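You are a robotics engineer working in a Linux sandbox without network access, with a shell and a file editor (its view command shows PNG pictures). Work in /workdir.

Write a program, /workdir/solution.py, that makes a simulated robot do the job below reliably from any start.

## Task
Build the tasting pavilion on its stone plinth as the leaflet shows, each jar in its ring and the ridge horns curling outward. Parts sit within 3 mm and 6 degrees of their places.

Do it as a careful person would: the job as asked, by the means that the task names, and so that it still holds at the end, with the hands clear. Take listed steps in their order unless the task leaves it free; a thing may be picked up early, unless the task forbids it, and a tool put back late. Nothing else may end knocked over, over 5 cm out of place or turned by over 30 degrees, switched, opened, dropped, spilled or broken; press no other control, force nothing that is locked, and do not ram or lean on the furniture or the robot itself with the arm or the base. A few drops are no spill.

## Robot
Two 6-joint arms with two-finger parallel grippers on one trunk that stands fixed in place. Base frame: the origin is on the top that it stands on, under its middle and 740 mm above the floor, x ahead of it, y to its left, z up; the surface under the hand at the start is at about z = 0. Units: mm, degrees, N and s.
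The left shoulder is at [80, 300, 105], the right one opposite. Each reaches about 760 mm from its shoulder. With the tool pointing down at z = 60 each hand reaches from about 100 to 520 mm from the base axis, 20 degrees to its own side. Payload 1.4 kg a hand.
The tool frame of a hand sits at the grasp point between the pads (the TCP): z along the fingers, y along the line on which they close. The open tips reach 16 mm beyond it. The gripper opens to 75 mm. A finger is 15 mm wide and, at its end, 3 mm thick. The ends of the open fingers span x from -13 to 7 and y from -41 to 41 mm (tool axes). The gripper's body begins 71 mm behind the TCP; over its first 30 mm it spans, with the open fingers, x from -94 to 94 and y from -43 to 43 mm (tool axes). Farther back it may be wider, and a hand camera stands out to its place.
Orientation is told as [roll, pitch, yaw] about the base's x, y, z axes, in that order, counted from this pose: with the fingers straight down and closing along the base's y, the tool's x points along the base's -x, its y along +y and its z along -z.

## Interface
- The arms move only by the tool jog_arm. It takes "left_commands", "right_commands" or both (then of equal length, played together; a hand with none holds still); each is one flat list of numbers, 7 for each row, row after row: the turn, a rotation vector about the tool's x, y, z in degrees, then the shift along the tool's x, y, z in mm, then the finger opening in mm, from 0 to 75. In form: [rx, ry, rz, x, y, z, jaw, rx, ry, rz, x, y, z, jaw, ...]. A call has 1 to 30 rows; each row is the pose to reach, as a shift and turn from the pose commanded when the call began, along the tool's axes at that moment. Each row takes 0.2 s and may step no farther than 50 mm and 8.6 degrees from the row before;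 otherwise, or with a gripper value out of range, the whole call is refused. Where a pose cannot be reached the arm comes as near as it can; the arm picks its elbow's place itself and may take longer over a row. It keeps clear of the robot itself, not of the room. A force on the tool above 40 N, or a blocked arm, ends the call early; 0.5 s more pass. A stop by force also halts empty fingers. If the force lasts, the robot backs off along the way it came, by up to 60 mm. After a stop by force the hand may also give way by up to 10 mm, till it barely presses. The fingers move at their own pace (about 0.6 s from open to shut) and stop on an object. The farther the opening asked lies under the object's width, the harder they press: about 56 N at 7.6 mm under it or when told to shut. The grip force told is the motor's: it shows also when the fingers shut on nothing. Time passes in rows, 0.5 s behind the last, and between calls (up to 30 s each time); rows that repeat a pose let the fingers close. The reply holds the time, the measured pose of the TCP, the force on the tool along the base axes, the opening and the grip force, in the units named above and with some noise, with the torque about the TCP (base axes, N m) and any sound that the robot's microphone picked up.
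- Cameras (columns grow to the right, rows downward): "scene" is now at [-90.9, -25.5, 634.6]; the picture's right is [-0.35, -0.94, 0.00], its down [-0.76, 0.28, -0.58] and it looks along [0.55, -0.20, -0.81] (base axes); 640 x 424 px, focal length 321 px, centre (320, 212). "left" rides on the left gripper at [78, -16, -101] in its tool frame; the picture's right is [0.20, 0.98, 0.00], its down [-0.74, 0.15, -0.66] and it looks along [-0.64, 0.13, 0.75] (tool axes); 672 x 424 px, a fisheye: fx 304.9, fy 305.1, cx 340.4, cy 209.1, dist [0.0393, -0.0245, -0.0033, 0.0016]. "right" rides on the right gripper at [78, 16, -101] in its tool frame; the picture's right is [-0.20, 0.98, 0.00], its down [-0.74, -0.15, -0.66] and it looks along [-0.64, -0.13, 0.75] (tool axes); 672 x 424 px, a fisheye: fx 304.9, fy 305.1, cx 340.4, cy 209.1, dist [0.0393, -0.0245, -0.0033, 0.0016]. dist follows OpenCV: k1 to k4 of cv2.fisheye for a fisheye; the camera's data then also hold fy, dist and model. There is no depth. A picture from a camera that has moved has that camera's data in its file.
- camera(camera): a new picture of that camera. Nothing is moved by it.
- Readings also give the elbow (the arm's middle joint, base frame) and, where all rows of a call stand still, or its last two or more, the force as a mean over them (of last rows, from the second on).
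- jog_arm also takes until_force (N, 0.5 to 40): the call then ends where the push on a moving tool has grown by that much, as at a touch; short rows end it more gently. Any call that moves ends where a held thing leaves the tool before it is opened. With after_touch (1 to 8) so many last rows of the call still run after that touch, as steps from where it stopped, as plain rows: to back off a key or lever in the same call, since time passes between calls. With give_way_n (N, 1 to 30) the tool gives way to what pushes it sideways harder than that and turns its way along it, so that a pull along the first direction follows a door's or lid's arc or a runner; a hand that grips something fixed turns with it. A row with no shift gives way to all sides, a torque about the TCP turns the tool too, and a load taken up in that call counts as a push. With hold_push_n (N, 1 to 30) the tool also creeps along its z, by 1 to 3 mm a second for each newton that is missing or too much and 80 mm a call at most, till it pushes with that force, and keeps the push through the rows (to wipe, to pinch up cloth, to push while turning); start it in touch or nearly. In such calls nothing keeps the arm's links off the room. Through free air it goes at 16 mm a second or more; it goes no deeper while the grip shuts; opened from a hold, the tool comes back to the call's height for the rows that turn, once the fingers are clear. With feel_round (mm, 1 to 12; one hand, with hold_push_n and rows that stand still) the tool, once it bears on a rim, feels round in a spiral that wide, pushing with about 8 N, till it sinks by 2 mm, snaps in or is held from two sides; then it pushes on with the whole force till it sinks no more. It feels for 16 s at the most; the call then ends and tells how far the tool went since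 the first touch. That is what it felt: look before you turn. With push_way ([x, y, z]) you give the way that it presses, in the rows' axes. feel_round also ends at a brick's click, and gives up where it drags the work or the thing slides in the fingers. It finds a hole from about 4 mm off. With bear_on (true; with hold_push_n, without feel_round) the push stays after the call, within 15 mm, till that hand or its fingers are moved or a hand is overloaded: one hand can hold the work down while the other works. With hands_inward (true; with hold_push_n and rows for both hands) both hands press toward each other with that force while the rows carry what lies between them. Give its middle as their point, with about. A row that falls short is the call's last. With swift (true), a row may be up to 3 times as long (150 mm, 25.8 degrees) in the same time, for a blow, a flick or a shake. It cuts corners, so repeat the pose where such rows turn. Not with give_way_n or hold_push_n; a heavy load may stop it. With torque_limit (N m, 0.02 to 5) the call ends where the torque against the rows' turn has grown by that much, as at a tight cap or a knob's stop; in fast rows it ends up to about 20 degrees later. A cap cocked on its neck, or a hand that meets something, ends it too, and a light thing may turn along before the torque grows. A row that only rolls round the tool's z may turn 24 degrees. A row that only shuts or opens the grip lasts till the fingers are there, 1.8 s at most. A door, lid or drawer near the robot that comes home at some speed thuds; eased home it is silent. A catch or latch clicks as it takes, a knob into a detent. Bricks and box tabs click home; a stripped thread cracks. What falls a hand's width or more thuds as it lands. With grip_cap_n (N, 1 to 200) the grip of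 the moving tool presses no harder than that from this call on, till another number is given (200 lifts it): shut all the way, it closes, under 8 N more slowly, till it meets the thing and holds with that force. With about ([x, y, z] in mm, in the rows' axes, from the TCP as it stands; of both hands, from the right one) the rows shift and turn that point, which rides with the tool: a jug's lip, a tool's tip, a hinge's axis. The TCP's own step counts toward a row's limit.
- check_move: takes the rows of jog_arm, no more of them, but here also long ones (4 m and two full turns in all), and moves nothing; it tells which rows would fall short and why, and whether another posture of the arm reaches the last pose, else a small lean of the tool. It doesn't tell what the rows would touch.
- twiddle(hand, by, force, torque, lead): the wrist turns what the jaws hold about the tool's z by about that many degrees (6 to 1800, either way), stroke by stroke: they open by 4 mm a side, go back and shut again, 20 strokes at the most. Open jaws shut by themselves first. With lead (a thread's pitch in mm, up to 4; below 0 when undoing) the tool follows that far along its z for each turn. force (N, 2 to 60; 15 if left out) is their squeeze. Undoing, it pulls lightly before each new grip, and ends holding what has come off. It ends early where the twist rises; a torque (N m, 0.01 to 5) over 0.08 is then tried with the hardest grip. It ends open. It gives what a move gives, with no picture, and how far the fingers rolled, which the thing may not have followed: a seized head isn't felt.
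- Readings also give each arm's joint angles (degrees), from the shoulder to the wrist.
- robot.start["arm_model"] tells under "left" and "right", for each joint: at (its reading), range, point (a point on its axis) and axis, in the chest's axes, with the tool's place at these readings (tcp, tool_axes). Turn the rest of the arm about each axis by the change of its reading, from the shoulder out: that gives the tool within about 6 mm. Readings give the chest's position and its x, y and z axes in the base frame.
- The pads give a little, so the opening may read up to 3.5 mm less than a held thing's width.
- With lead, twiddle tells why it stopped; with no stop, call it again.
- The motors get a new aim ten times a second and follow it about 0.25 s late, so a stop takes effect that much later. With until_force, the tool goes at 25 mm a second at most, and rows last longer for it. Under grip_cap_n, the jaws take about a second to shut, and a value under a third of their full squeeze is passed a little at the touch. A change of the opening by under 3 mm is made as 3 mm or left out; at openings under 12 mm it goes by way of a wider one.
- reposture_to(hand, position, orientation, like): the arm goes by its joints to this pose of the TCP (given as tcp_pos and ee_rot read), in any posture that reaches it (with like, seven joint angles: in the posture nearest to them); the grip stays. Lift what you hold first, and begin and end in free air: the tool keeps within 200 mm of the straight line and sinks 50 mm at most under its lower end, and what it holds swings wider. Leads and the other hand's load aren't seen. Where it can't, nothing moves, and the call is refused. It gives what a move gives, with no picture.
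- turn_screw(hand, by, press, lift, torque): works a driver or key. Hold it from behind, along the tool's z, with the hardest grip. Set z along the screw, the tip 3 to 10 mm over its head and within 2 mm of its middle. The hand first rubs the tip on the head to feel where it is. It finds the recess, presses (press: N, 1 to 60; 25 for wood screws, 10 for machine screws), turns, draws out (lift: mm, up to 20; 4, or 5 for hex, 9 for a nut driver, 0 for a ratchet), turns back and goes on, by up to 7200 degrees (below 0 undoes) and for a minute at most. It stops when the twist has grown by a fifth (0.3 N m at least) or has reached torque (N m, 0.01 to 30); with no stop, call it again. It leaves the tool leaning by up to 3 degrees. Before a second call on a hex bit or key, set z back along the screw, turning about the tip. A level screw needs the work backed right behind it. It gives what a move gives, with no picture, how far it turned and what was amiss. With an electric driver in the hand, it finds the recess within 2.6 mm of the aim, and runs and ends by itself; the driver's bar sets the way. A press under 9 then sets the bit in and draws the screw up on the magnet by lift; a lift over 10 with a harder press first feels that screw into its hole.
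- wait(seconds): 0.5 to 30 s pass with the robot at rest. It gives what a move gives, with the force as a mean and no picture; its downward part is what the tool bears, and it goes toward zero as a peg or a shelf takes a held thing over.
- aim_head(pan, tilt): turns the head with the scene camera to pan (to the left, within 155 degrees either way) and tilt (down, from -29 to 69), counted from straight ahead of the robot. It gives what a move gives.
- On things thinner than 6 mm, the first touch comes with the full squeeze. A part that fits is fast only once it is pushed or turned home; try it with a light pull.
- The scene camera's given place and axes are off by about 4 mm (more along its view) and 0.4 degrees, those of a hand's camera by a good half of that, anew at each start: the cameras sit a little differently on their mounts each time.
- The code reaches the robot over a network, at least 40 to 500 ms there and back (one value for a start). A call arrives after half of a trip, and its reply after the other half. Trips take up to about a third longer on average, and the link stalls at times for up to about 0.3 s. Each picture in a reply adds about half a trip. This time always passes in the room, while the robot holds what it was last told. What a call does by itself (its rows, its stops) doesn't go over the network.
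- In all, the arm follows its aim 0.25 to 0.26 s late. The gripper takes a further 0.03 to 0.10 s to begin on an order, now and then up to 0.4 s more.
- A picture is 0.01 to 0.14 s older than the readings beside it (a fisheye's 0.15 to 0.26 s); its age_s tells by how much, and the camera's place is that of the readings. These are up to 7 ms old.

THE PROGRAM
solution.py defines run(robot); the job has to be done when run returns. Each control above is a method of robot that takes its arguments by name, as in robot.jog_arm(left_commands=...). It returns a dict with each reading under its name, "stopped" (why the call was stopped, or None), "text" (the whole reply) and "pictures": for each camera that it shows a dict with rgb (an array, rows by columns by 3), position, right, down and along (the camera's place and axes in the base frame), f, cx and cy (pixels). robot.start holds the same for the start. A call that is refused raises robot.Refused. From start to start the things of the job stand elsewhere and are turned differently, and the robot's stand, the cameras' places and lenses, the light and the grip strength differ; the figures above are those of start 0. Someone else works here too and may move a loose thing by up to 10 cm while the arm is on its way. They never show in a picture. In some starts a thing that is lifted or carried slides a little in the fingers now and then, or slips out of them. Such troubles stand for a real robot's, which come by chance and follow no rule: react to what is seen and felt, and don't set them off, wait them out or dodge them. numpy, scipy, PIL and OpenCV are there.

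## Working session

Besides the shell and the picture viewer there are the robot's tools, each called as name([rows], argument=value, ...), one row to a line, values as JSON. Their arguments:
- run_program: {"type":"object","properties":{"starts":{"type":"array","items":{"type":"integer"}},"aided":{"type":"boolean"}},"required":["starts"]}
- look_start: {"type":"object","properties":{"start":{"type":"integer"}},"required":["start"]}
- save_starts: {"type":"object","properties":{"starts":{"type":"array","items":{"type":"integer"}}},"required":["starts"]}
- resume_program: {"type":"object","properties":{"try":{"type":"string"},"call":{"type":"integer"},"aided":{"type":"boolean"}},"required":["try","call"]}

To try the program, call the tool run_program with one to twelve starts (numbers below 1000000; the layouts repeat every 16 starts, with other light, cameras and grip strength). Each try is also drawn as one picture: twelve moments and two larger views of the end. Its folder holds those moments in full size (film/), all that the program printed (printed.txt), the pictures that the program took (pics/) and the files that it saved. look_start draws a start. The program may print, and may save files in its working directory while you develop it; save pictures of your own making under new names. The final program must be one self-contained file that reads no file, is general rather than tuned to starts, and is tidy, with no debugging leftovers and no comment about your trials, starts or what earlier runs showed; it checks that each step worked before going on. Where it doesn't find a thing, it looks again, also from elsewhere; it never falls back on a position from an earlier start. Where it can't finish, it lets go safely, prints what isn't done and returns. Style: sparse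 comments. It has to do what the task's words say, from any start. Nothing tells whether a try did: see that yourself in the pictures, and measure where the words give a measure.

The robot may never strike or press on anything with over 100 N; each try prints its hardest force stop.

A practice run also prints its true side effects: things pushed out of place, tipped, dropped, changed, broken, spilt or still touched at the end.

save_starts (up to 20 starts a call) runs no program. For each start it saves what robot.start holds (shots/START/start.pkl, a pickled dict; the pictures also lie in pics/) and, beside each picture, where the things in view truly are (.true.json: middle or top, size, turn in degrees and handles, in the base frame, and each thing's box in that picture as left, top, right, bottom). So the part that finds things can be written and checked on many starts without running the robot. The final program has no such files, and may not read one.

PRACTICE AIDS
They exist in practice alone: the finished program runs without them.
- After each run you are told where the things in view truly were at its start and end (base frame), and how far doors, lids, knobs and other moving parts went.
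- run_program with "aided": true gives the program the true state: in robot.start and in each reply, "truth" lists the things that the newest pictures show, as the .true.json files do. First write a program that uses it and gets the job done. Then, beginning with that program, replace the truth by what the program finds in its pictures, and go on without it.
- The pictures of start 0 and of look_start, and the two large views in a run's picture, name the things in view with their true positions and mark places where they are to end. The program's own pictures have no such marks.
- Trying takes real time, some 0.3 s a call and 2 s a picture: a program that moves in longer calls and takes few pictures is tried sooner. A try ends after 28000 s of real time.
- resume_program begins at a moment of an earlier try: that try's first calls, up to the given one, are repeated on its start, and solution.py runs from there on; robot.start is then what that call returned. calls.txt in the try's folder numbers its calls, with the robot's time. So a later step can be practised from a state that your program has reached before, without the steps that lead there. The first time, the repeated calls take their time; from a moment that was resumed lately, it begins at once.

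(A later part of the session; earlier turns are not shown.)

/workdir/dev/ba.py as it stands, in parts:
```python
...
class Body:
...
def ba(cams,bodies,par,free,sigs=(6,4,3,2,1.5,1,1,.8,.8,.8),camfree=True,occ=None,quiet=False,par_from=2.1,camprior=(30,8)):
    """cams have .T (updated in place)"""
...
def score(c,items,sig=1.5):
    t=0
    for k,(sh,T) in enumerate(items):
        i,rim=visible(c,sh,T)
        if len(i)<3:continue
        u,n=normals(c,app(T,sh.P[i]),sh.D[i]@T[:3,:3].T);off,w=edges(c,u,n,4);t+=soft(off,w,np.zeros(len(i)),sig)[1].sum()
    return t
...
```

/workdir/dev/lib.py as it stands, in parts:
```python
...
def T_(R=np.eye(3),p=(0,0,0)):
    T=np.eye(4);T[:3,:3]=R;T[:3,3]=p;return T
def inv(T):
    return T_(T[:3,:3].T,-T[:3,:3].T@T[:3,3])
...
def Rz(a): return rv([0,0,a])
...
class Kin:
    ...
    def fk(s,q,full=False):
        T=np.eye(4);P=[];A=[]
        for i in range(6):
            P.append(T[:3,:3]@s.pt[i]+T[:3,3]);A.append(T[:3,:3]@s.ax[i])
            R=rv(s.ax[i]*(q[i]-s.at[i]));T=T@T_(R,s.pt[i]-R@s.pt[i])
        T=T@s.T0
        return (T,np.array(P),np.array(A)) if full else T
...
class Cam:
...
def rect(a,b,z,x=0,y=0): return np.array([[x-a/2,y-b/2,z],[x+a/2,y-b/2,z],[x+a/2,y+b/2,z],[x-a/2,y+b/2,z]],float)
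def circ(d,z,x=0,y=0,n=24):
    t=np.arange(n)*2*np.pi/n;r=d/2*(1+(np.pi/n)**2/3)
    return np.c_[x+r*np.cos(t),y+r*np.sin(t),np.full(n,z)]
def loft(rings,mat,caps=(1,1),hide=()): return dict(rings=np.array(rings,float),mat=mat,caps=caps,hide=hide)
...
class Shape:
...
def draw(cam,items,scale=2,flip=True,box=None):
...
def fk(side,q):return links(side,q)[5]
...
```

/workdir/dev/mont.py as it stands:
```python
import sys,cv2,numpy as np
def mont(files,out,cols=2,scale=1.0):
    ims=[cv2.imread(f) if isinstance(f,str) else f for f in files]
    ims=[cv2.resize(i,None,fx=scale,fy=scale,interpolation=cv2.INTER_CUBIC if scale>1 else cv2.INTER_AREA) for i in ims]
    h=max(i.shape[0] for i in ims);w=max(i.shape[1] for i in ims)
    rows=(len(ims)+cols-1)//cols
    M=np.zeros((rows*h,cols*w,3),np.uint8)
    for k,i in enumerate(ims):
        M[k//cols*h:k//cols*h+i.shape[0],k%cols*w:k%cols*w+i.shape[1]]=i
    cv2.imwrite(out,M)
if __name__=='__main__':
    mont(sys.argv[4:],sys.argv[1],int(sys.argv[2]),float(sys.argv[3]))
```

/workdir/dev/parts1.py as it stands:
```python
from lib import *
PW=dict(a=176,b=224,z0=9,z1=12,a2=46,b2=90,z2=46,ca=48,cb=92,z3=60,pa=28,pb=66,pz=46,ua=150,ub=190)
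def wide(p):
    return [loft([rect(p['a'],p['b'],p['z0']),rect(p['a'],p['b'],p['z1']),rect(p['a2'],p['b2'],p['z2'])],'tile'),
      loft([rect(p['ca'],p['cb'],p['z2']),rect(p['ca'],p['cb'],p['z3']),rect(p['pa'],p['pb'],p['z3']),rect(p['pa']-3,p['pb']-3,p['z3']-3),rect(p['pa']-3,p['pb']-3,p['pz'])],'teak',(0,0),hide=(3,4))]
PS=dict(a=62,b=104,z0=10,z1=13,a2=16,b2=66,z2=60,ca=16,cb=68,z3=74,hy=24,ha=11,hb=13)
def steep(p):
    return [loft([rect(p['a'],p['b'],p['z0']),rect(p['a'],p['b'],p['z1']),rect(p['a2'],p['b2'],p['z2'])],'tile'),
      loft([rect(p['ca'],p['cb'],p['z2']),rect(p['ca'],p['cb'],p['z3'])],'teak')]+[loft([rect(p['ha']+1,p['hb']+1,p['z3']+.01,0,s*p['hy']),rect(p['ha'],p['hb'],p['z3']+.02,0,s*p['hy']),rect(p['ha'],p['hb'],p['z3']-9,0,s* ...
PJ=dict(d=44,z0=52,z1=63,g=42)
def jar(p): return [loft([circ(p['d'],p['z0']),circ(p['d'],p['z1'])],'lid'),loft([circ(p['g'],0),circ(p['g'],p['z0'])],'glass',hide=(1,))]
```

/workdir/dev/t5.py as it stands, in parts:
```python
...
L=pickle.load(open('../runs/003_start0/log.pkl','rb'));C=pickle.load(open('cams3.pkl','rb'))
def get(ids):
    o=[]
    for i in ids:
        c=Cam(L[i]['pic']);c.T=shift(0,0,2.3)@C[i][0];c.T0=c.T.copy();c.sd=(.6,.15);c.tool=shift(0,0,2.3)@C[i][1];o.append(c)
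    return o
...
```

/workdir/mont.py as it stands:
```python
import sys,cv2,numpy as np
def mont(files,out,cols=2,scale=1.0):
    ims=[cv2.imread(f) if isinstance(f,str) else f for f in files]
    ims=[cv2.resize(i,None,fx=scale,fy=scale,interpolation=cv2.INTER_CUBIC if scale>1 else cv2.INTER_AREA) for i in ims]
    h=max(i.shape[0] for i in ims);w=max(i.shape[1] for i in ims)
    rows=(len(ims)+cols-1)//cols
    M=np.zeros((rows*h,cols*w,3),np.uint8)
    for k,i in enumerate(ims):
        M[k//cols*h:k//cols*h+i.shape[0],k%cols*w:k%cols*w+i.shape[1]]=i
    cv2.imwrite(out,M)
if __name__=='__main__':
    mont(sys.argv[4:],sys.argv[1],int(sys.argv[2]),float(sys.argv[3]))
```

View /workdir/v/a.png

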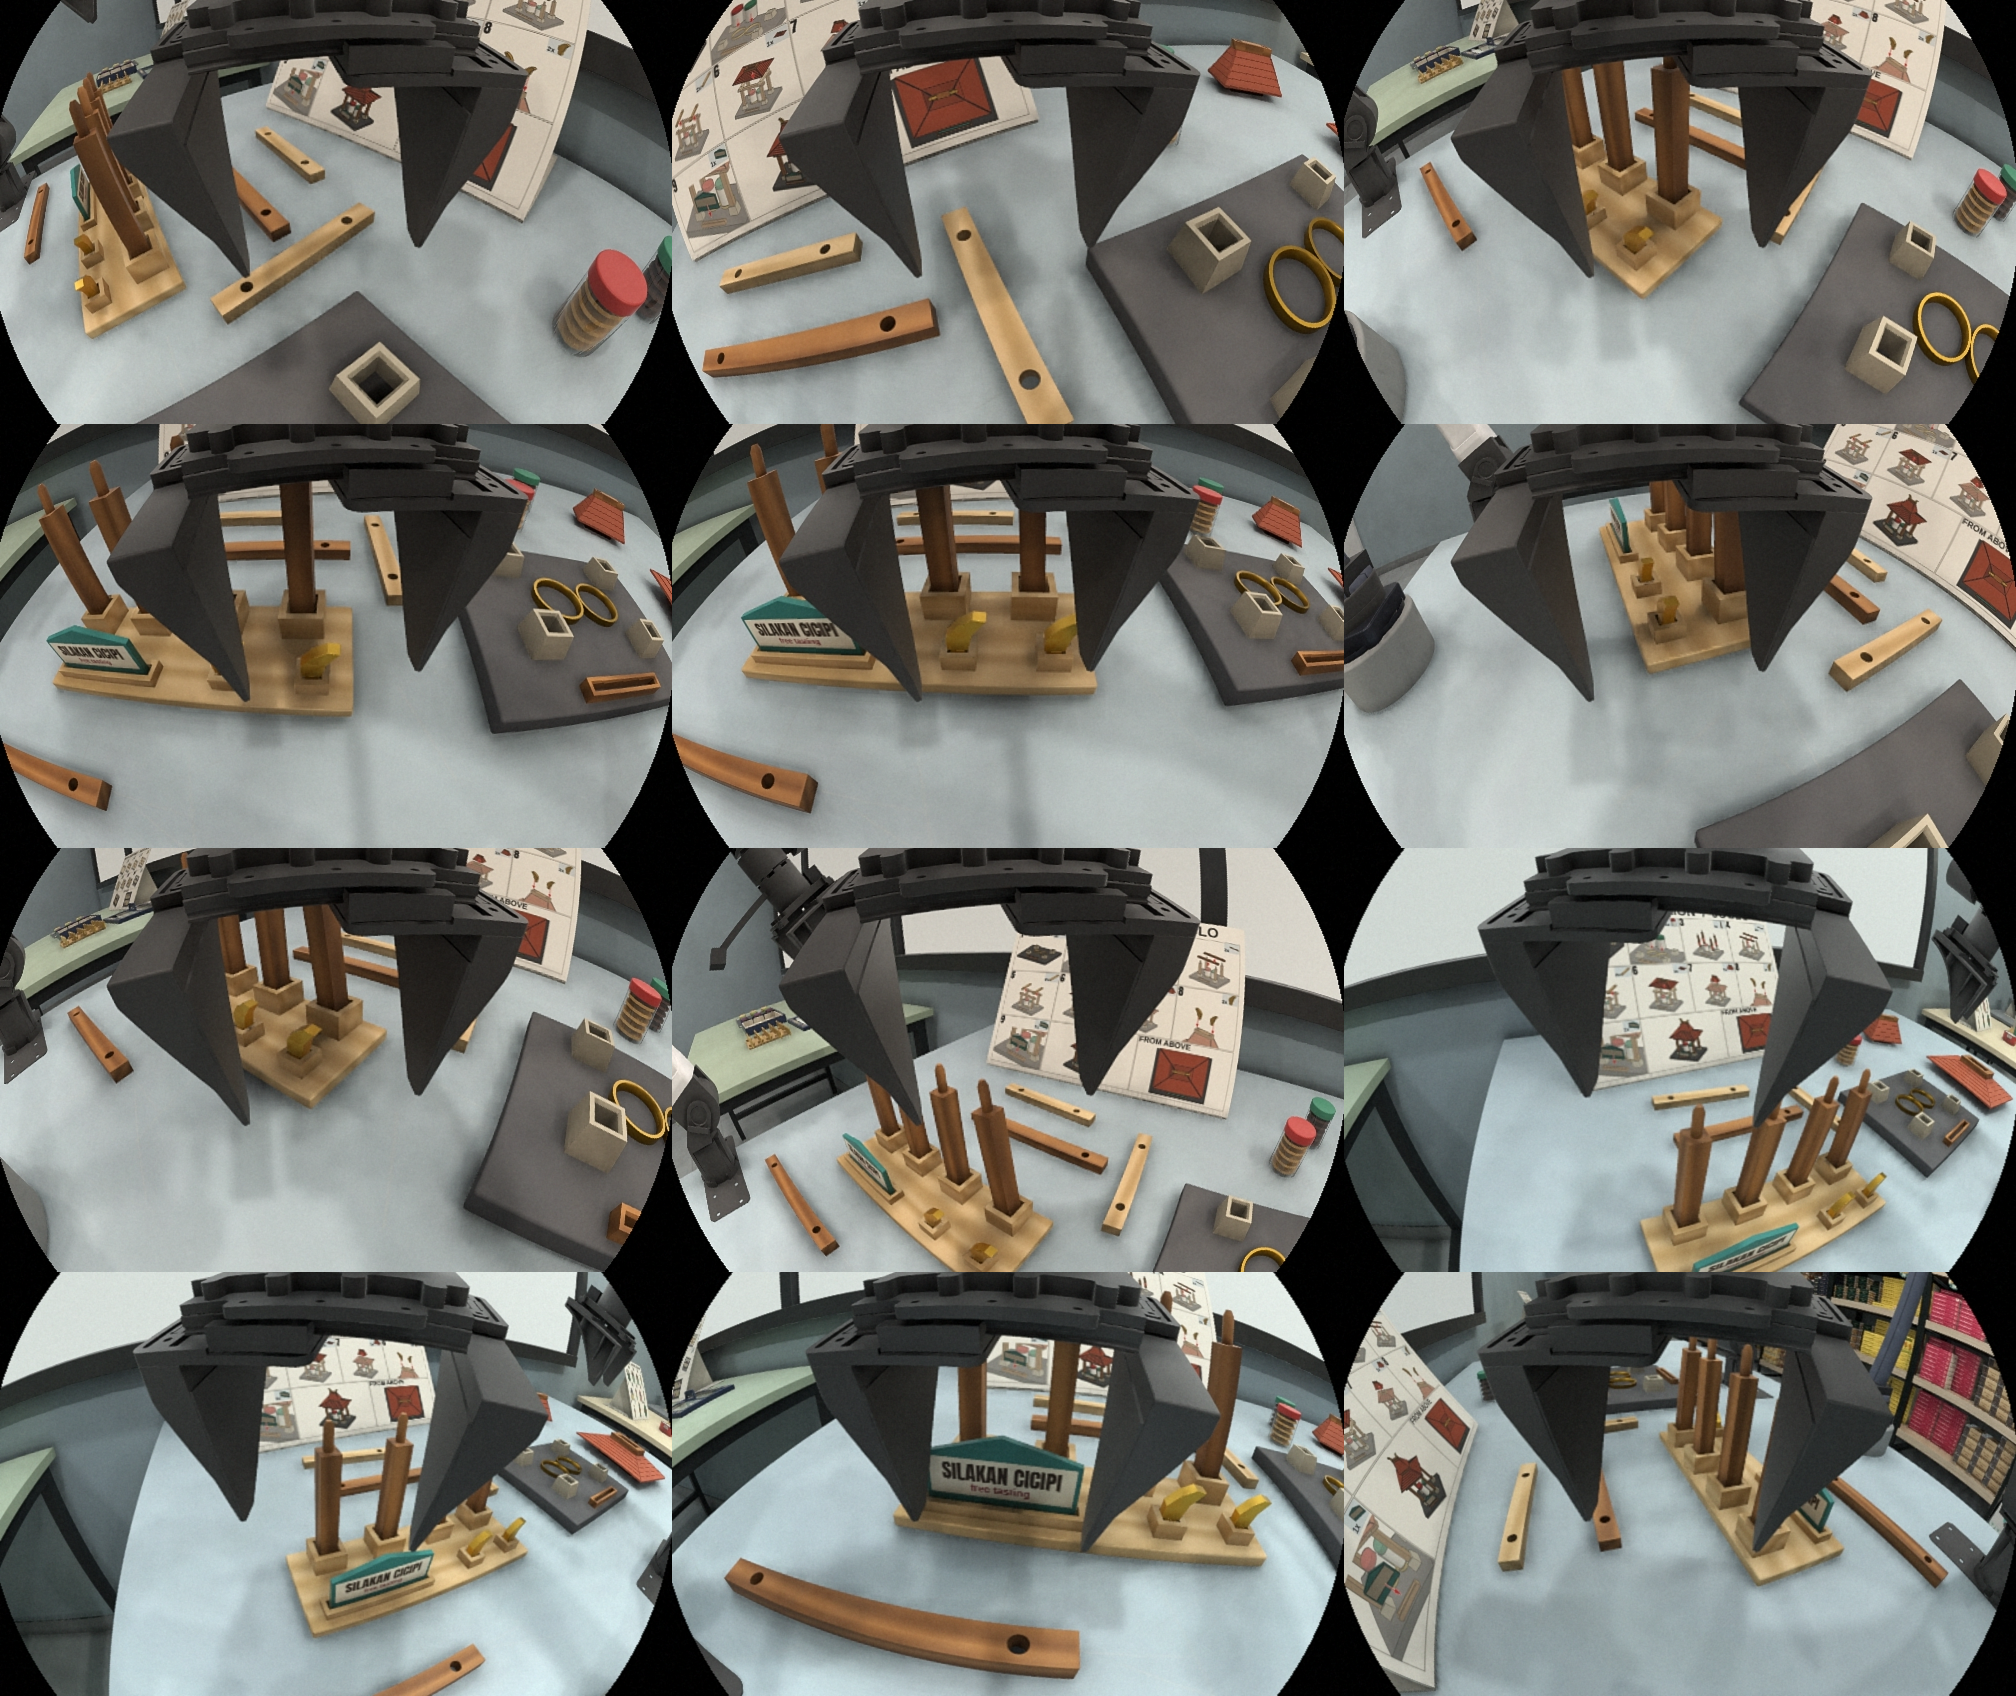

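```bash
cd /workdir/dev; cat > parts2.py <<'E'
from lib import *
PR=dict(W=90,L=250,h=10,px=25,p1=30,p2=90,so=27,si=20,sh=30,hx=-25,h1=-45,h2=-100,ha=16,hb=20,hia=10,hib=14,hh=18,kx=-28,ky=60,ka=14,kb=100,kh=16,kia=8,kib=94,
  pw=16,ps=114,pd=7.5,pl=134,gs=38,gp=50,gw=90,gt=5,y0=-5,y1=5,z1=10,y2=-5.5,z2=16,y3=5,z3=18,y4=-10,z4=24,y5=0,z5=26,y6=-17,z6=28,y7=-13,z7=33,ht=8,bw=18,bh=12,bd=9,b1=190,b2=146,c1=70,c2=48)
def rack(p):
    o=[loft([rect(p['W'],p['L'],0),rect(p['W'],p['L'],p['h'])],'pine')]
    def cup(a,b,ia,ib,z,x,y):return loft([rect(u,v,w,x,y) for u,v,w in((a,b,p['h']),(a,b,z),(ia,ib,z),(ia-2,ib-2,z-3))],'pine',(0,0),hide=(3,))
    for y in(-p['p2'],-p['p1'],p['p1'],p['p2']):o.append(cup(p['so'],p['so'],p['si'],p['si'],p['sh'],p['px'],y))
    for y in(p['h1'],p['h2']):o.append(cup(p['ha'],p['hb'],p['hia'],p['hib'],p['hh'],p['hx'],y))
    o.append(cup(p['ka'],p['kb'],p['kia'],p['kib'],p['kh'],p['kx'],p['ky']))
    for y in(-p['p2'],-p['p1'],p['p1'],p['p2']):
        o.append(loft([rect(p['pw'],p['pw'],z,p['px'],y) for z in(10,10+p['ps'])],'teak'))
        o.append(loft([circ(d,10+z,p['px'],y,12) for d,z in((p['pd'],p['ps']),(p['pd'],p['pl']),(p['pd']*.5,138.5))],'teak',hide=(1,)))
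    w=p['gw']/2;pr=[(-w,0),(w,0),(w,p['gs']),(0,p['gp']),(-w,p['gs'])]
    o.append(loft([[(p['kx']+s*p['gt']/2,p['ky']+y,10+z) for y,z in pr] for s in(-1,1)],'teal'))
    pr=[(p['y0'],0),(p['y1'],0),(p['y1'],p['z1']),(p['y3'],p['z3']),(p['y5'],p['z5']),(p['y7'],p['z7']),(p['y6'],p['z6']),(p['y4'],p['z4']),(p['y2'],p['z2'])]
    for y0 in(p['h1'],p['h2']):o.append(loft([[(p['hx']+s*p['ht']/2,y0+y,10+z) for y,z in pr] for s in(-1,1)],'gold'))
    return o
def beam(p,L,c):
    return [loft([rect(p['bw'],L,z) for z in(0,p['bh'])],'teak')]+[loft([circ(p['bd'],z,0,s*c,16) for z in(p['bh']+.01,p['bh']-1)],'teak',(0,0),hide=(1,)) for s in(-1,1)]
def longb(p):return beam(p,p['b1'],p['c1'])
def shortb(p):return beam(p,p['b2'],p['c2'])
E
cat > t9.py <<'E'
from t5 import *
from parts2 import *
cams=get([68,69,70,71,72])
B=[Body(rack,T_(Rz(.3),[270,38,0]),gap=2),Body(longb,T_(Rz(0),[403,8,0])),Body(longb,T_(Rz(2),[149,156,0])),Body(shortb,T_(Rz(-4),[479,34,0])),Body(shortb,T_(Rz(95),[400,-119,0]))]
P=PR
ba(cams,B,P,['W','L','h','bw','bh','bd','b1','b2','c1','c2'],sigs=(4,4,3,3,2,2,1.5,1.5,1,1,.8,.8),occ=occ)
print([b.T[:3,3] for b in B])
cams2=get([73,74,75,76,77,78]);B2=[Body(rack,B[0].T@T_(Rz(0),[5,0,0]),gap=2)]
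for k,c in enumerate(cams2):
    best=max(((score(c,[(Shape(rack(P),6),inv(c.T)@B[0].T@T_(Rz(a),[x,y,0]))]),a,x,y) for a in (-4,-2,0,2,4) for x in(0,4,8,12) for y in(-3,0,3)));print(best)
pickle.dump((P,B[0].T),open('rack.pkl','wb'))
g=lambda i:L[i]['pic']['rgb'][::-1,::-1,::-1]
mont([draw(cams[4],[(B[0].sh,inv(cams[4].T)@B[0].T)],3,box=(30,30,380,300)),draw(cams[3],[(B[0].sh,inv(cams[3].T)@B[0].T)],3,box=(150,60,500,330)),np.hstack([g(87),g(88)])[:,150:1200],g(89)],'../v/a.png',2,1)
E
python t9.py
```

```text
2516/0.67/0.44 684/0.69/0.44 532/0.77/0.18 1856/0.55/0.48 2270/0.59/0.49
W=88.74(0.05), L=248.62(0.08), h=8.22(0.04), bw=17.86(0.03), bh=11.61(0.04), bd=8.92(0.07), b1=189.19(0.22), b2=145.01(0.15), c1=69.73(0.11), c2=47.93(0.07)
[array([268.73,  37.19,   0.  ]), array([400.96,   8.09,   0.  ]), array([147.91, 155.55,   0.  ]), array([477.  ,  33.14,   0.  ]), array([ 398.72, -118.78,    0.  ])]
(np.float64(382.10403858040297), 0, 0, 3)
(np.float64(265.08908113586216), 4, 0, 3)
(np.float64(208.46781198855015), -4, 0, 3)
(np.float64(372.39982890048805), -2, 0, 3)
(np.float64(361.4633908936744), -4, 0, 3)
(np.float64(350.1725526491201), 4, 0, 3)
```

View /workdir/v/a.png

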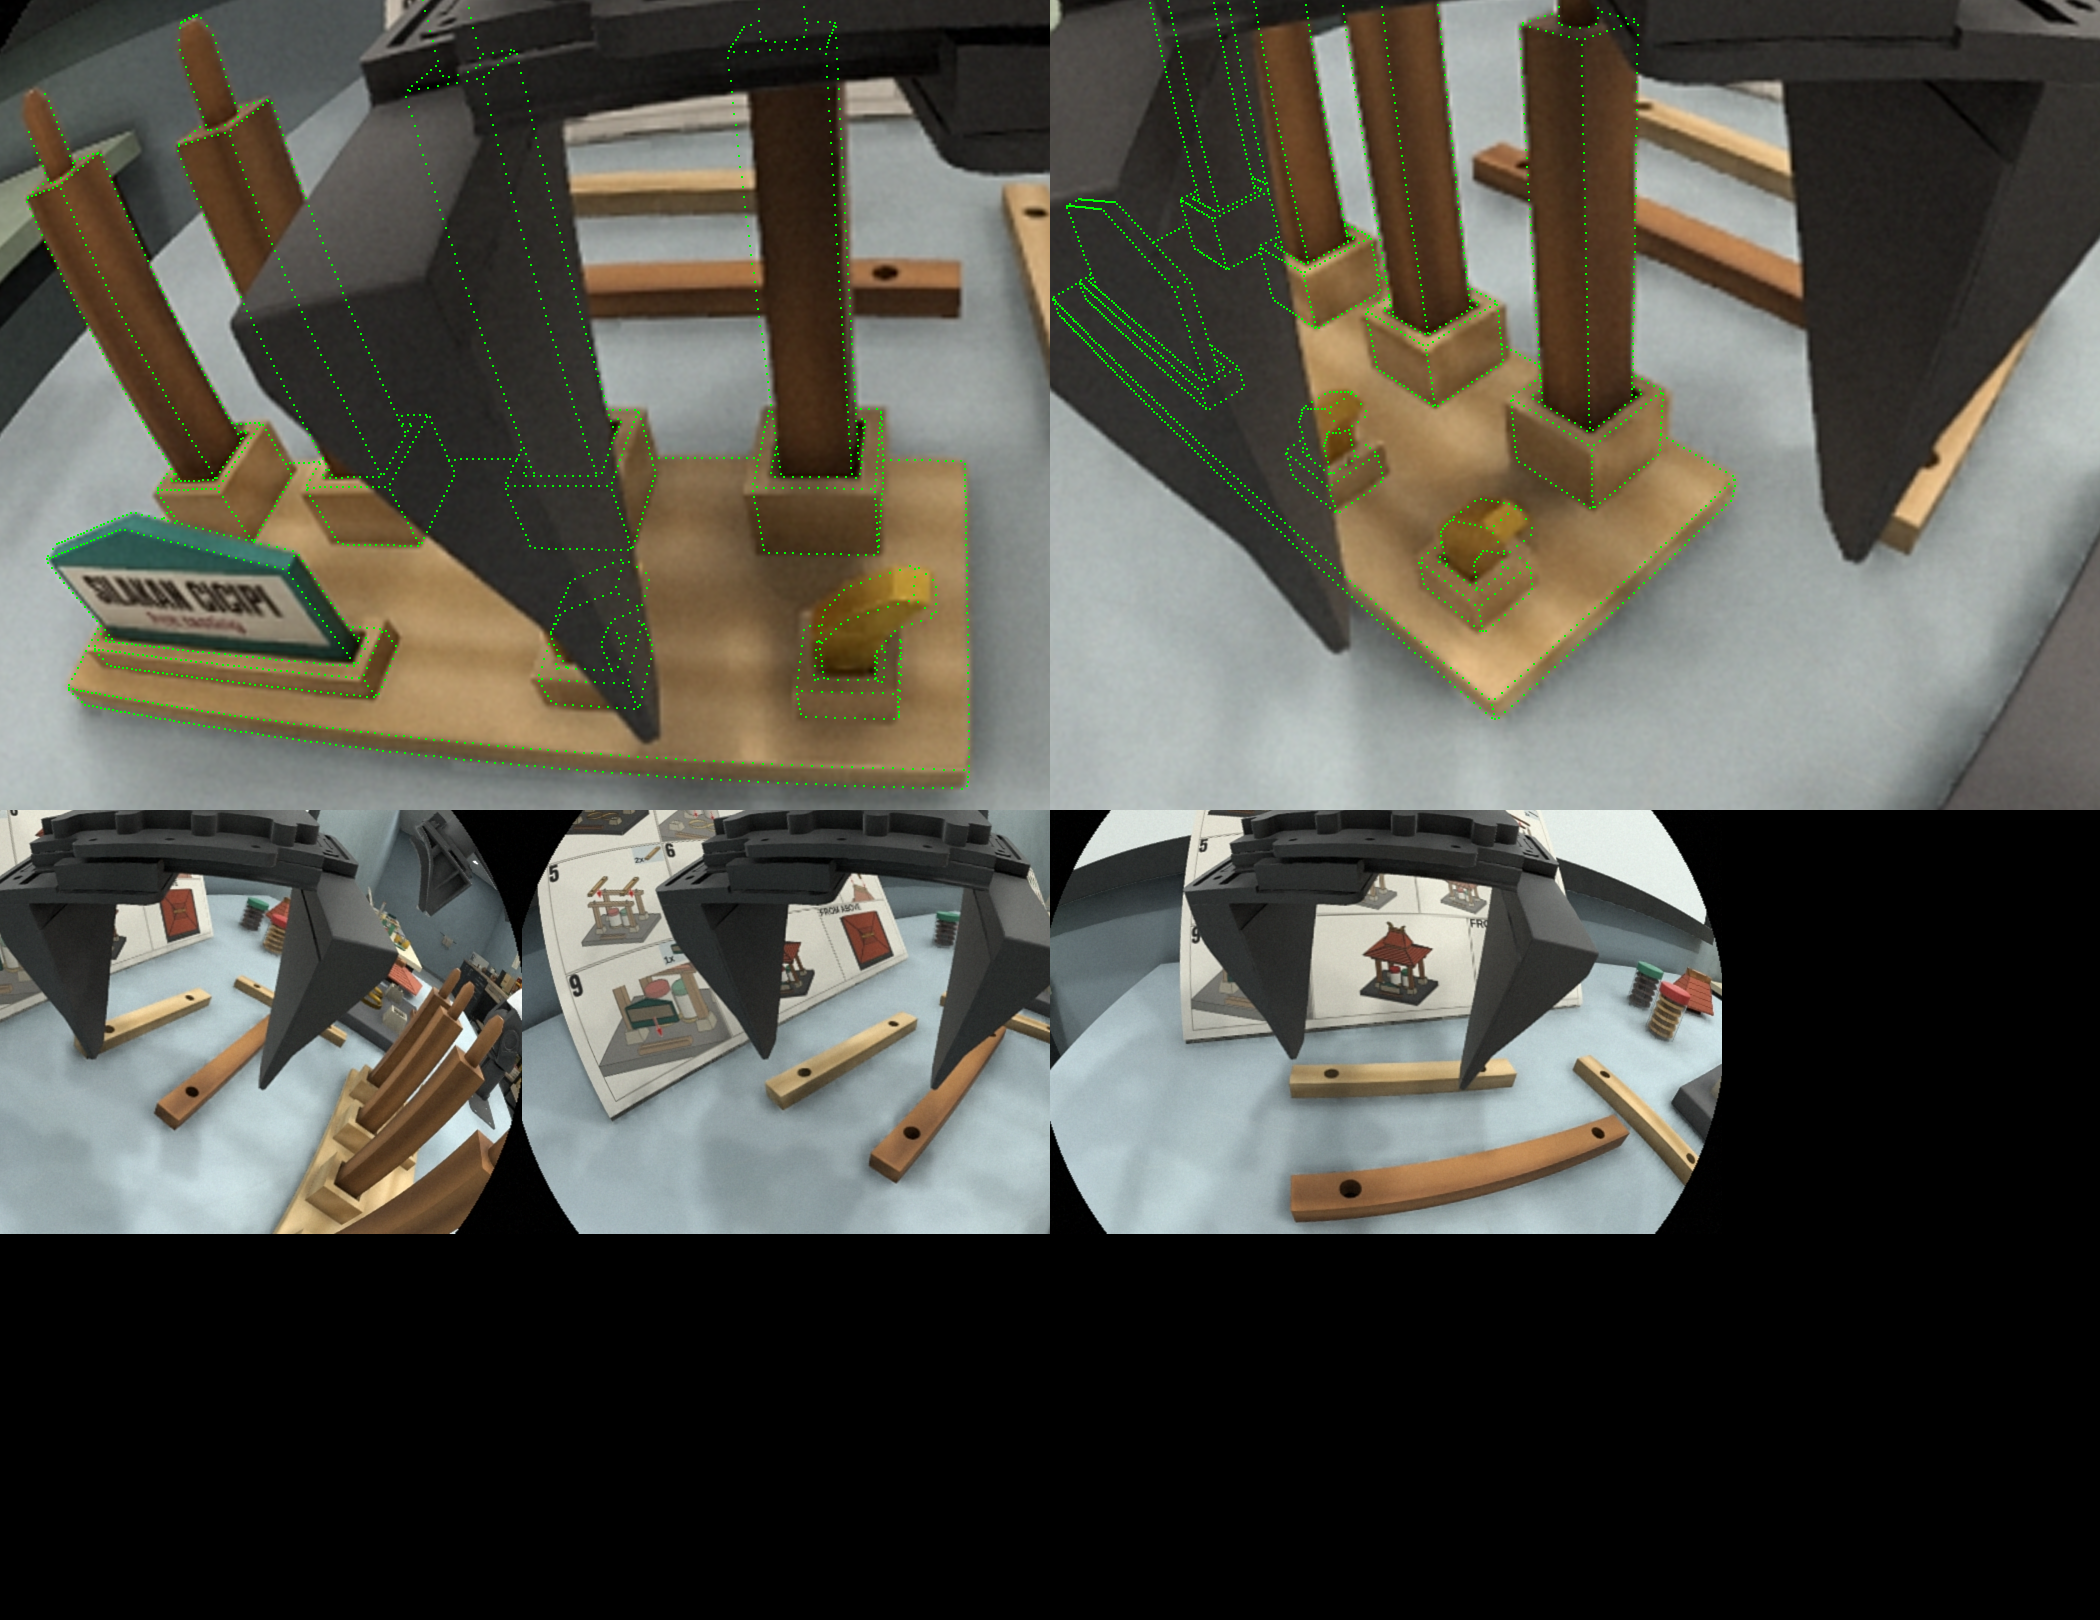

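```bash
mkdir -p /workdir/src; cd /workdir/src; df -h /workdir | tail -1; du -sh ../runs
cat > a_geometry.py <<'E'
"""Builds the tasting pavilion.

Models of the parts are fitted to the pictures; a Kalman filter learns the errors of the arms and
cameras from the same fits. Grips and paths are planned against those models.
Units: mm and degrees. Poses are 4x4 matrices, small motions are (shift, rotation vector).
"""
import itertools

import cv2
import numpy as np
from scipy.linalg import block_diag
from scipy.spatial import ConvexHull
from scipy.spatial.transform import Rotation

X, Y, Z = 0, 1, 2
SAME = np.eye(4)
DOWN = np.diag([-1., 1., -1., 1.])
norm = np.linalg.norm
RANDOM = np.random.default_rng(0)


class Trouble(Exception):
    pass


# ---------------------------------------------------------------- geometry

def shift(x=0., y=0., z=0.):
    p = np.stack(np.broadcast_arrays(x, y, z), -1)
    T = np.tile(SAME, p.shape[:-1] + (1, 1))
    T[..., :3, 3] = p
    return T


def turn(axis, angle):
    a = np.radians(np.asarray(angle, float))
    T = np.tile(SAME, a.shape + (1, 1))
    i, j = (axis + 1) % 3, (axis + 2) % 3
    T[..., i, i] = T[..., j, j] = np.cos(a)
    T[..., j, i] = np.sin(a)
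    T[..., i, j] = -T[..., j, i]
    return T


def inv(T):
    out = np.array(T)
    out[..., :3, :3] = np.swapaxes(T[..., :3, :3], -1, -2)
    out[..., :3, 3:] = -out[..., :3, :3] @ T[..., :3, 3:]
    return out


def carry(T, points):
    return points @ np.swapaxes(T[..., :3, :3], -1, -2) + T[..., None, :3, 3]


def place_of(T):
    return T[..., :3, 3]


def motion(d):
    d = np.asarray(d, float)
    T = shift(d[..., 0], d[..., 1], d[..., 2])
    T[..., :3, :3] = Rotation.from_rotvec(d[..., 3:], degrees=True).as_matrix()
    return T


def amount(T):
    return np.concatenate([place_of(T), Rotation.from_matrix(T[..., :3, :3]).as_rotvec(degrees=True)], -1)


def adjoint(T):
    R = T[:3, :3]
    return np.block([[R, np.radians(np.cross(place_of(T), R.T).T)], [np.zeros((3, 3)), R]])


def spread(sd, T=SAME):
    """Covariance of a small motion whose independent parts are given in the frame T."""
    A = adjoint(T) * sd
    return A @ A.T


def unit(v):
    return v / (norm(v, axis=-1, keepdims=True) + 1e-9)


def pointing(heading, tilt):
    """Tool turned from straight down toward a heading, with the camera on the lower side."""
    return turn(Z, heading) @ turn(Y, -np.asarray(tilt)) @ DOWN


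# ---------------------------------------------------------------- shapes

def rect(a, b, z, x=0., y=0.):
    return [(x + i * a / 2, y + j * b / 2, z) for i, j in ((-1, -1), (1, -1), (1, 1), (-1, 1))]


def circle(d, z, x=0., y=0., n=24):
    r = d / 2 * (1 + (np.pi / n) ** 2 / 3)
    return [(x + r * np.cos(t), y + r * np.sin(t), z) for t in np.arange(n) * 2 * np.pi / n]


def plate(outline, thick, x=0.):
    return [[(x + s * thick / 2, y, z) for y, z in outline] for s in (-1, 1)]


class Loft:
    """Rings joined by faces. Edges of the rings in `plain` don't show in pictures."""

    def __init__(self, colour, rings, caps=True, plain=(), solid=True):
        self.colour, self.rings, self.caps, self.plain = colour, np.array(rings, float), caps, plain
        self.points = self.rings.reshape(-1, 3)
        self.planes = None
        if solid:
            facets = ConvexHull(self.points).equations[:, :3]
            normals = unit(np.unique(np.vstack([facets, np.eye(3), -np.eye(3)]).round(2) + 0., axis=0))
            self.planes = normals.T, (self.points @ normals.T).max(0)
        self.low, self.high = self.points.min(0), self.points.max(0)

    def faces(self):
        m, n = self.rings.shape[:2]
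        out = [[a * n + i, a * n + (i + 1) % n, (a + 1) * n + (i + 1) % n, (a + 1) * n + i]
               for a in range(m - 1) for i in range(n)]
        return out + ([list(range(n))[::-1], list(range((m - 1) * n, m * n))] if self.caps else [])


class Shape:
    def __init__(self, lofts, gap=2.5):
        self.lofts = lofts
        self.corners = np.vstack([loft.points for loft in lofts])
        self.low, self.high = self.corners.min(0), self.corners.max(0)
        self.middle, self.radius = (self.low + self.high) / 2, norm(self.high - self.low) / 2
        triangles, colours, samples = [], [], []
        for loft in lofts:
            V, n, sides = loft.points, loft.rings.shape[1], {}
            for face in loft.faces():
                normal = unit(np.cross(V[face], np.roll(V[face], -1, 0)).sum(0))
                for a, b in zip(face, face[1:] + face[:1]):
                    sides.setdefault((min(a, b), max(a, b)), []).append(normal)
                triangles += [V[[face[0], a, b]] for a, b in zip(face[1:], face[2:])]
                colours += [loft.colour] * (len(face) - 2)
            for (a, b), normals in sides.items():
                if a // n in loft.plain and b // n in loft.plain:
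                    continue
                count = max(1, round(norm(V[b] - V[a]) / gap))
                step = (V[b] - V[a]) / count
                samples += [(V[a] + (i + .5) * step, step, normals[0], normals[-1]) for i in range(count)]
        self.triangles = T = np.array(triangles)
        self.edge, self.along, self.left, self.right = np.array(samples).transpose(1, 0, 2)
        bend = (self.left * self.right).sum(1)
        self.sharp = (bend < .85) | (self.left == self.right).all(1)
        area = np.cross(T[:, 1] - T[:, 0], T[:, 2] - T[:, 0])
        chosen = RANDOM.choice(len(T), 400, p=norm(area, axis=1) / norm(area, axis=1).sum())
        self.skin = np.einsum('ij,ijk->ik', RANDOM.dirichlet([1.5] * 3, 400), T[chosen])
        self.facing, self.colour = unit(area[chosen]), np.array(colours)[chosen]
        cloud = np.vstack([self.corners, self.edge, self.skin])
        self.cloud = cloud[np.unique((cloud // 9).astype(int), axis=0, return_index=True)[1]]

    def hides(self, eye, points, slack):
        out = np.zeros(len(points), bool)
        far = norm(points - eye, axis=1)
        rays, centre = (points - eye) / far[:, None], self.middle - eye
        depth = rays @ centre
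        near = np.flatnonzero((centre @ centre - depth ** 2 < self.radius ** 2) & (depth - self.radius < far))
        if len(near):
            T = self.triangles - eye
            normal = np.cross(T[:, 1] - T[:, 0], T[:, 2] - T[:, 0])
            offset = (normal * T[:, 0]).sum(1)
            T, normal, offset = T[offset < 0], normal[offset < 0], offset[offset < 0]
            hit = (rays[near] @ normal.T) * (far[near, None] - slack) < offset
            for a in range(3):
                hit &= rays[near] @ np.cross(T[:, a], T[:, (a + 1) % 3]).T < 0
            out[near] = hit.any(1)
        return out

    def distance(self, points, within):
        """Distance of each point from the solid, a little short near edges and cut off at `within`."""
        out = np.array(np.broadcast_to(within, len(points)), float)
        box = np.maximum(self.low - points, points - self.high).max(1)
        near = np.flatnonzero(box < out)
        for loft in self.lofts if len(near) else ():
            if loft.planes:
                i = near[np.maximum(loft.low - points[near], points[near] - loft.high).max(1) < out[near]]
                out[i] = np.minimum(out[i], (points[i] @ loft.planes[0] - loft.planes[1]).max(1))
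        return out


E
cd ../dev; cat > t10.py <<'E'
from ba import *
import json
for s in range(16):
    S=pickle.load(open(f'../shots/{s}/start.pkl','rb'))
    k=Kin(S['arm_model']['right']);kl=Kin(S['arm_model']['left'])
    print(s,S['chest position'],np.abs(k.fk(k.at)-fk(-1,k.at)).max().round(2),S['head pan, tilt'],S['left_tcp_pos'],S['right_tcp_pos'],np.round(S['pictures']['scene']['position']),S['pictures']['scene']['f'])
print({k:v for k,v in S['pictures']['left'].items() if k!='rgb'});print(S['text'][-1500:])
PL=dict(xb=-96.5,xt=37,zt=265,zb=1,w=420)
def leaf(p):return [loft([[(p['xb'],s*p['w']/2,p['zb']),(p['xt'],s*p['w']/2,p['zt']),(96,s*p['w']/2,0)][::1] for s in(-1,1)],'paper')]
o=[]
for s,T in((6,T_(Rz(0),[617,168,0])),(11,T_(Rz(-2),[485,132,0]))):
    S=pickle.load(open(f'../shots/{s}/start.pkl','rb'));c=Cam(S['pictures']['scene'])
    o.append(draw(c,[(Shape(leaf(PL),8),inv(c.T)@T)],2,box=(0,0,400,300)))
L=pickle.load(open('../runs/003_start0/log.pkl','rb'))
o+=[cv2.resize(L[i]['pic']['rgb'][::-1,::-1,::-1],(800,505)) for i in(62,86)]
mont(o,'../v/a.png',2,1)
E
python t10.py
```

```text
/dev/vda        252G  1.7G   80G   3% /
211M	../runs
0 [0.0, -0.1, 105.0] 0.05 [-20.3, 54.2] [397.6, 296.4, 111.6] [398.8, -296.4, 118.4] [-91. -26. 635.] 321.3
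1 [0.2, -0.1, 104.9] 0.07 [-21.7, 57.8] [398.5, 296.4, 112.1] [398.9, -296.2, 118.4] [-95. -26. 630.] 285.0
2 [0.1, 0.0, 105.0] 0.07 [-9.4, 59.3] [398.4, 295.8, 102.4] [399.4, -296.3, 116.1] [-93. -11. 628.] 325.5
3 [-0.0, -0.1, 105.1] 0.07 [-27.9, 60.1] [397.0, 297.0, 112.0] [398.2, -296.5, 118.6] [-101.  -31.  627.] 291.0
4 [-0.0, 0.0, 104.9] 0.07 [-10.1, 58.4] [396.7, 296.5, 125.5] [395.9, -296.3, 126.3] [-92. -12. 629.] 314.4
5 [-0.1, 0.0, 105.1] 0.07 [-25.9, 59.3] [395.0, 296.4, 111.9] [398.6, -296.1, 118.4] [-99. -30. 628.] 289.9
6 [0.1, 0.1, 104.9] 0.03 [-7.9, 54.7] [398.1, 295.7, 128.3] [269.9, -468.1, 125.0] [-88. -10. 634.] 243.3
7 [0.2, 0.0, 105.1] 0.07 [-16.3, 46.3] [398.5, 297.5, 102.3] [398.8, -295.7, 118.6] [-82. -23. 645.] 291.8
8 [0.2, -0.2, 104.9] 0.08 [-16.5, 55.6] [398.5, 296.3, 112.1] [398.5, -296.5, 118.5] [-91. -20. 633.] 290.6
9 [0.1, -0.1, 105.1] 0.03 [-17.6, 49.8] [397.6, 296.4, 111.6] [398.9, -296.4, 118.2] [-86. -24. 640.] 275.9
10 [-0.1, -0.0, 105.0] 0.04 [-17.1, 55.1] [398.6, 296.2, 127.1] [392.6, -296.2, 123.1] [-90. -21. 633.] 304.8
11 [0.1, 0.0, 105.1] 0.09 [-30.8, 61.1] [388.6, 220.8, 121.2] [398.3, -296.2, 117.8] [-103.  -34.  626.] 317.7
12 [0.1, -0.1, 105.1] 0.07 [-17.5, 58.5] [398.8, 296.3, 111.4] [398.7, -296.1, 118.5] [-94. -21. 629.] 332.8
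13 [0.1, 0.0, 105.0] 0.03 [-28.3, 55.8] [398.8, 296.1, 118.2] [395.4, -295.6, 125.0] [-97. -34. 632.] 273.1
14 [-0.0, -0.1, 105.2] 0.06 [-21.9, 59.4] [395.9, 296.3, 112.4] [398.8, -295.9, 118.5] [-97. -25. 628.] 241.0
15 [0.2, -0.2, 104.9] 0.06 [-18.8, 58.0] [397.2, 296.9, 112.3] [398.1, -296.0, 118.9] [-94. -22. 630.] 293.4
{'position': array([322.4, 280.3, 214.3]), 'right': array([-0.2 ,  0.98, -0.  ]), 'down': array([0.75, 0.16, 0.64]), 'along': array([ 0.63,  0.13, -0.77]), 'f': 304.9, 'cx': 340.4, 'cy': 209.1, 'fy': 305.1, 'dist': array([ 0.04, -0.02, -0.  ,  0.  ]), 'model': 'fisheye', 'age_s': 0.245}
clock: 0.0
left_tcp_pos: [397.2, 296.9, 112.3]
left_ee_rot: [-0.2, 1.2, 0.0]
left_ft_force: [-0.2, 0.0, -0.5]
left_ft_torque: [-0.03, 0.0, 0.01]
left_grip_width: 75.0
left_grasp_force: 0.0
left_joint angles: [0.4, 25.7, 0.0, 76.1, 79.4, 89.8, 0.4]
left_elbow: [194.1, 299.0, 342.8]
right_tcp_pos: [398.1, -296.0, 118.9]
right_ee_rot: [0.4, 1.9, 0.0]
right_ft_force: [-0.1, -0.4, 0.0]
right_ft_torque: [0.03, -0.02, 0.04]
right_grip_width: 75.0
right_grasp_force: 0.1
right_joint angles: [0.4, 26.6, 0.0, 73.4, 81.9, 89.6, 0.4]
right_elbow: [198.1, -299.0, 341.0]
chest position: [0.2, -0.2, 104.9]
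chest axes: [[1.0, 0.0, 0.0], [0.0, 1.0, 0.0], [0.0, 0.0, 1.0]]
head pan, tilt: [-18.8, 58.0]
```

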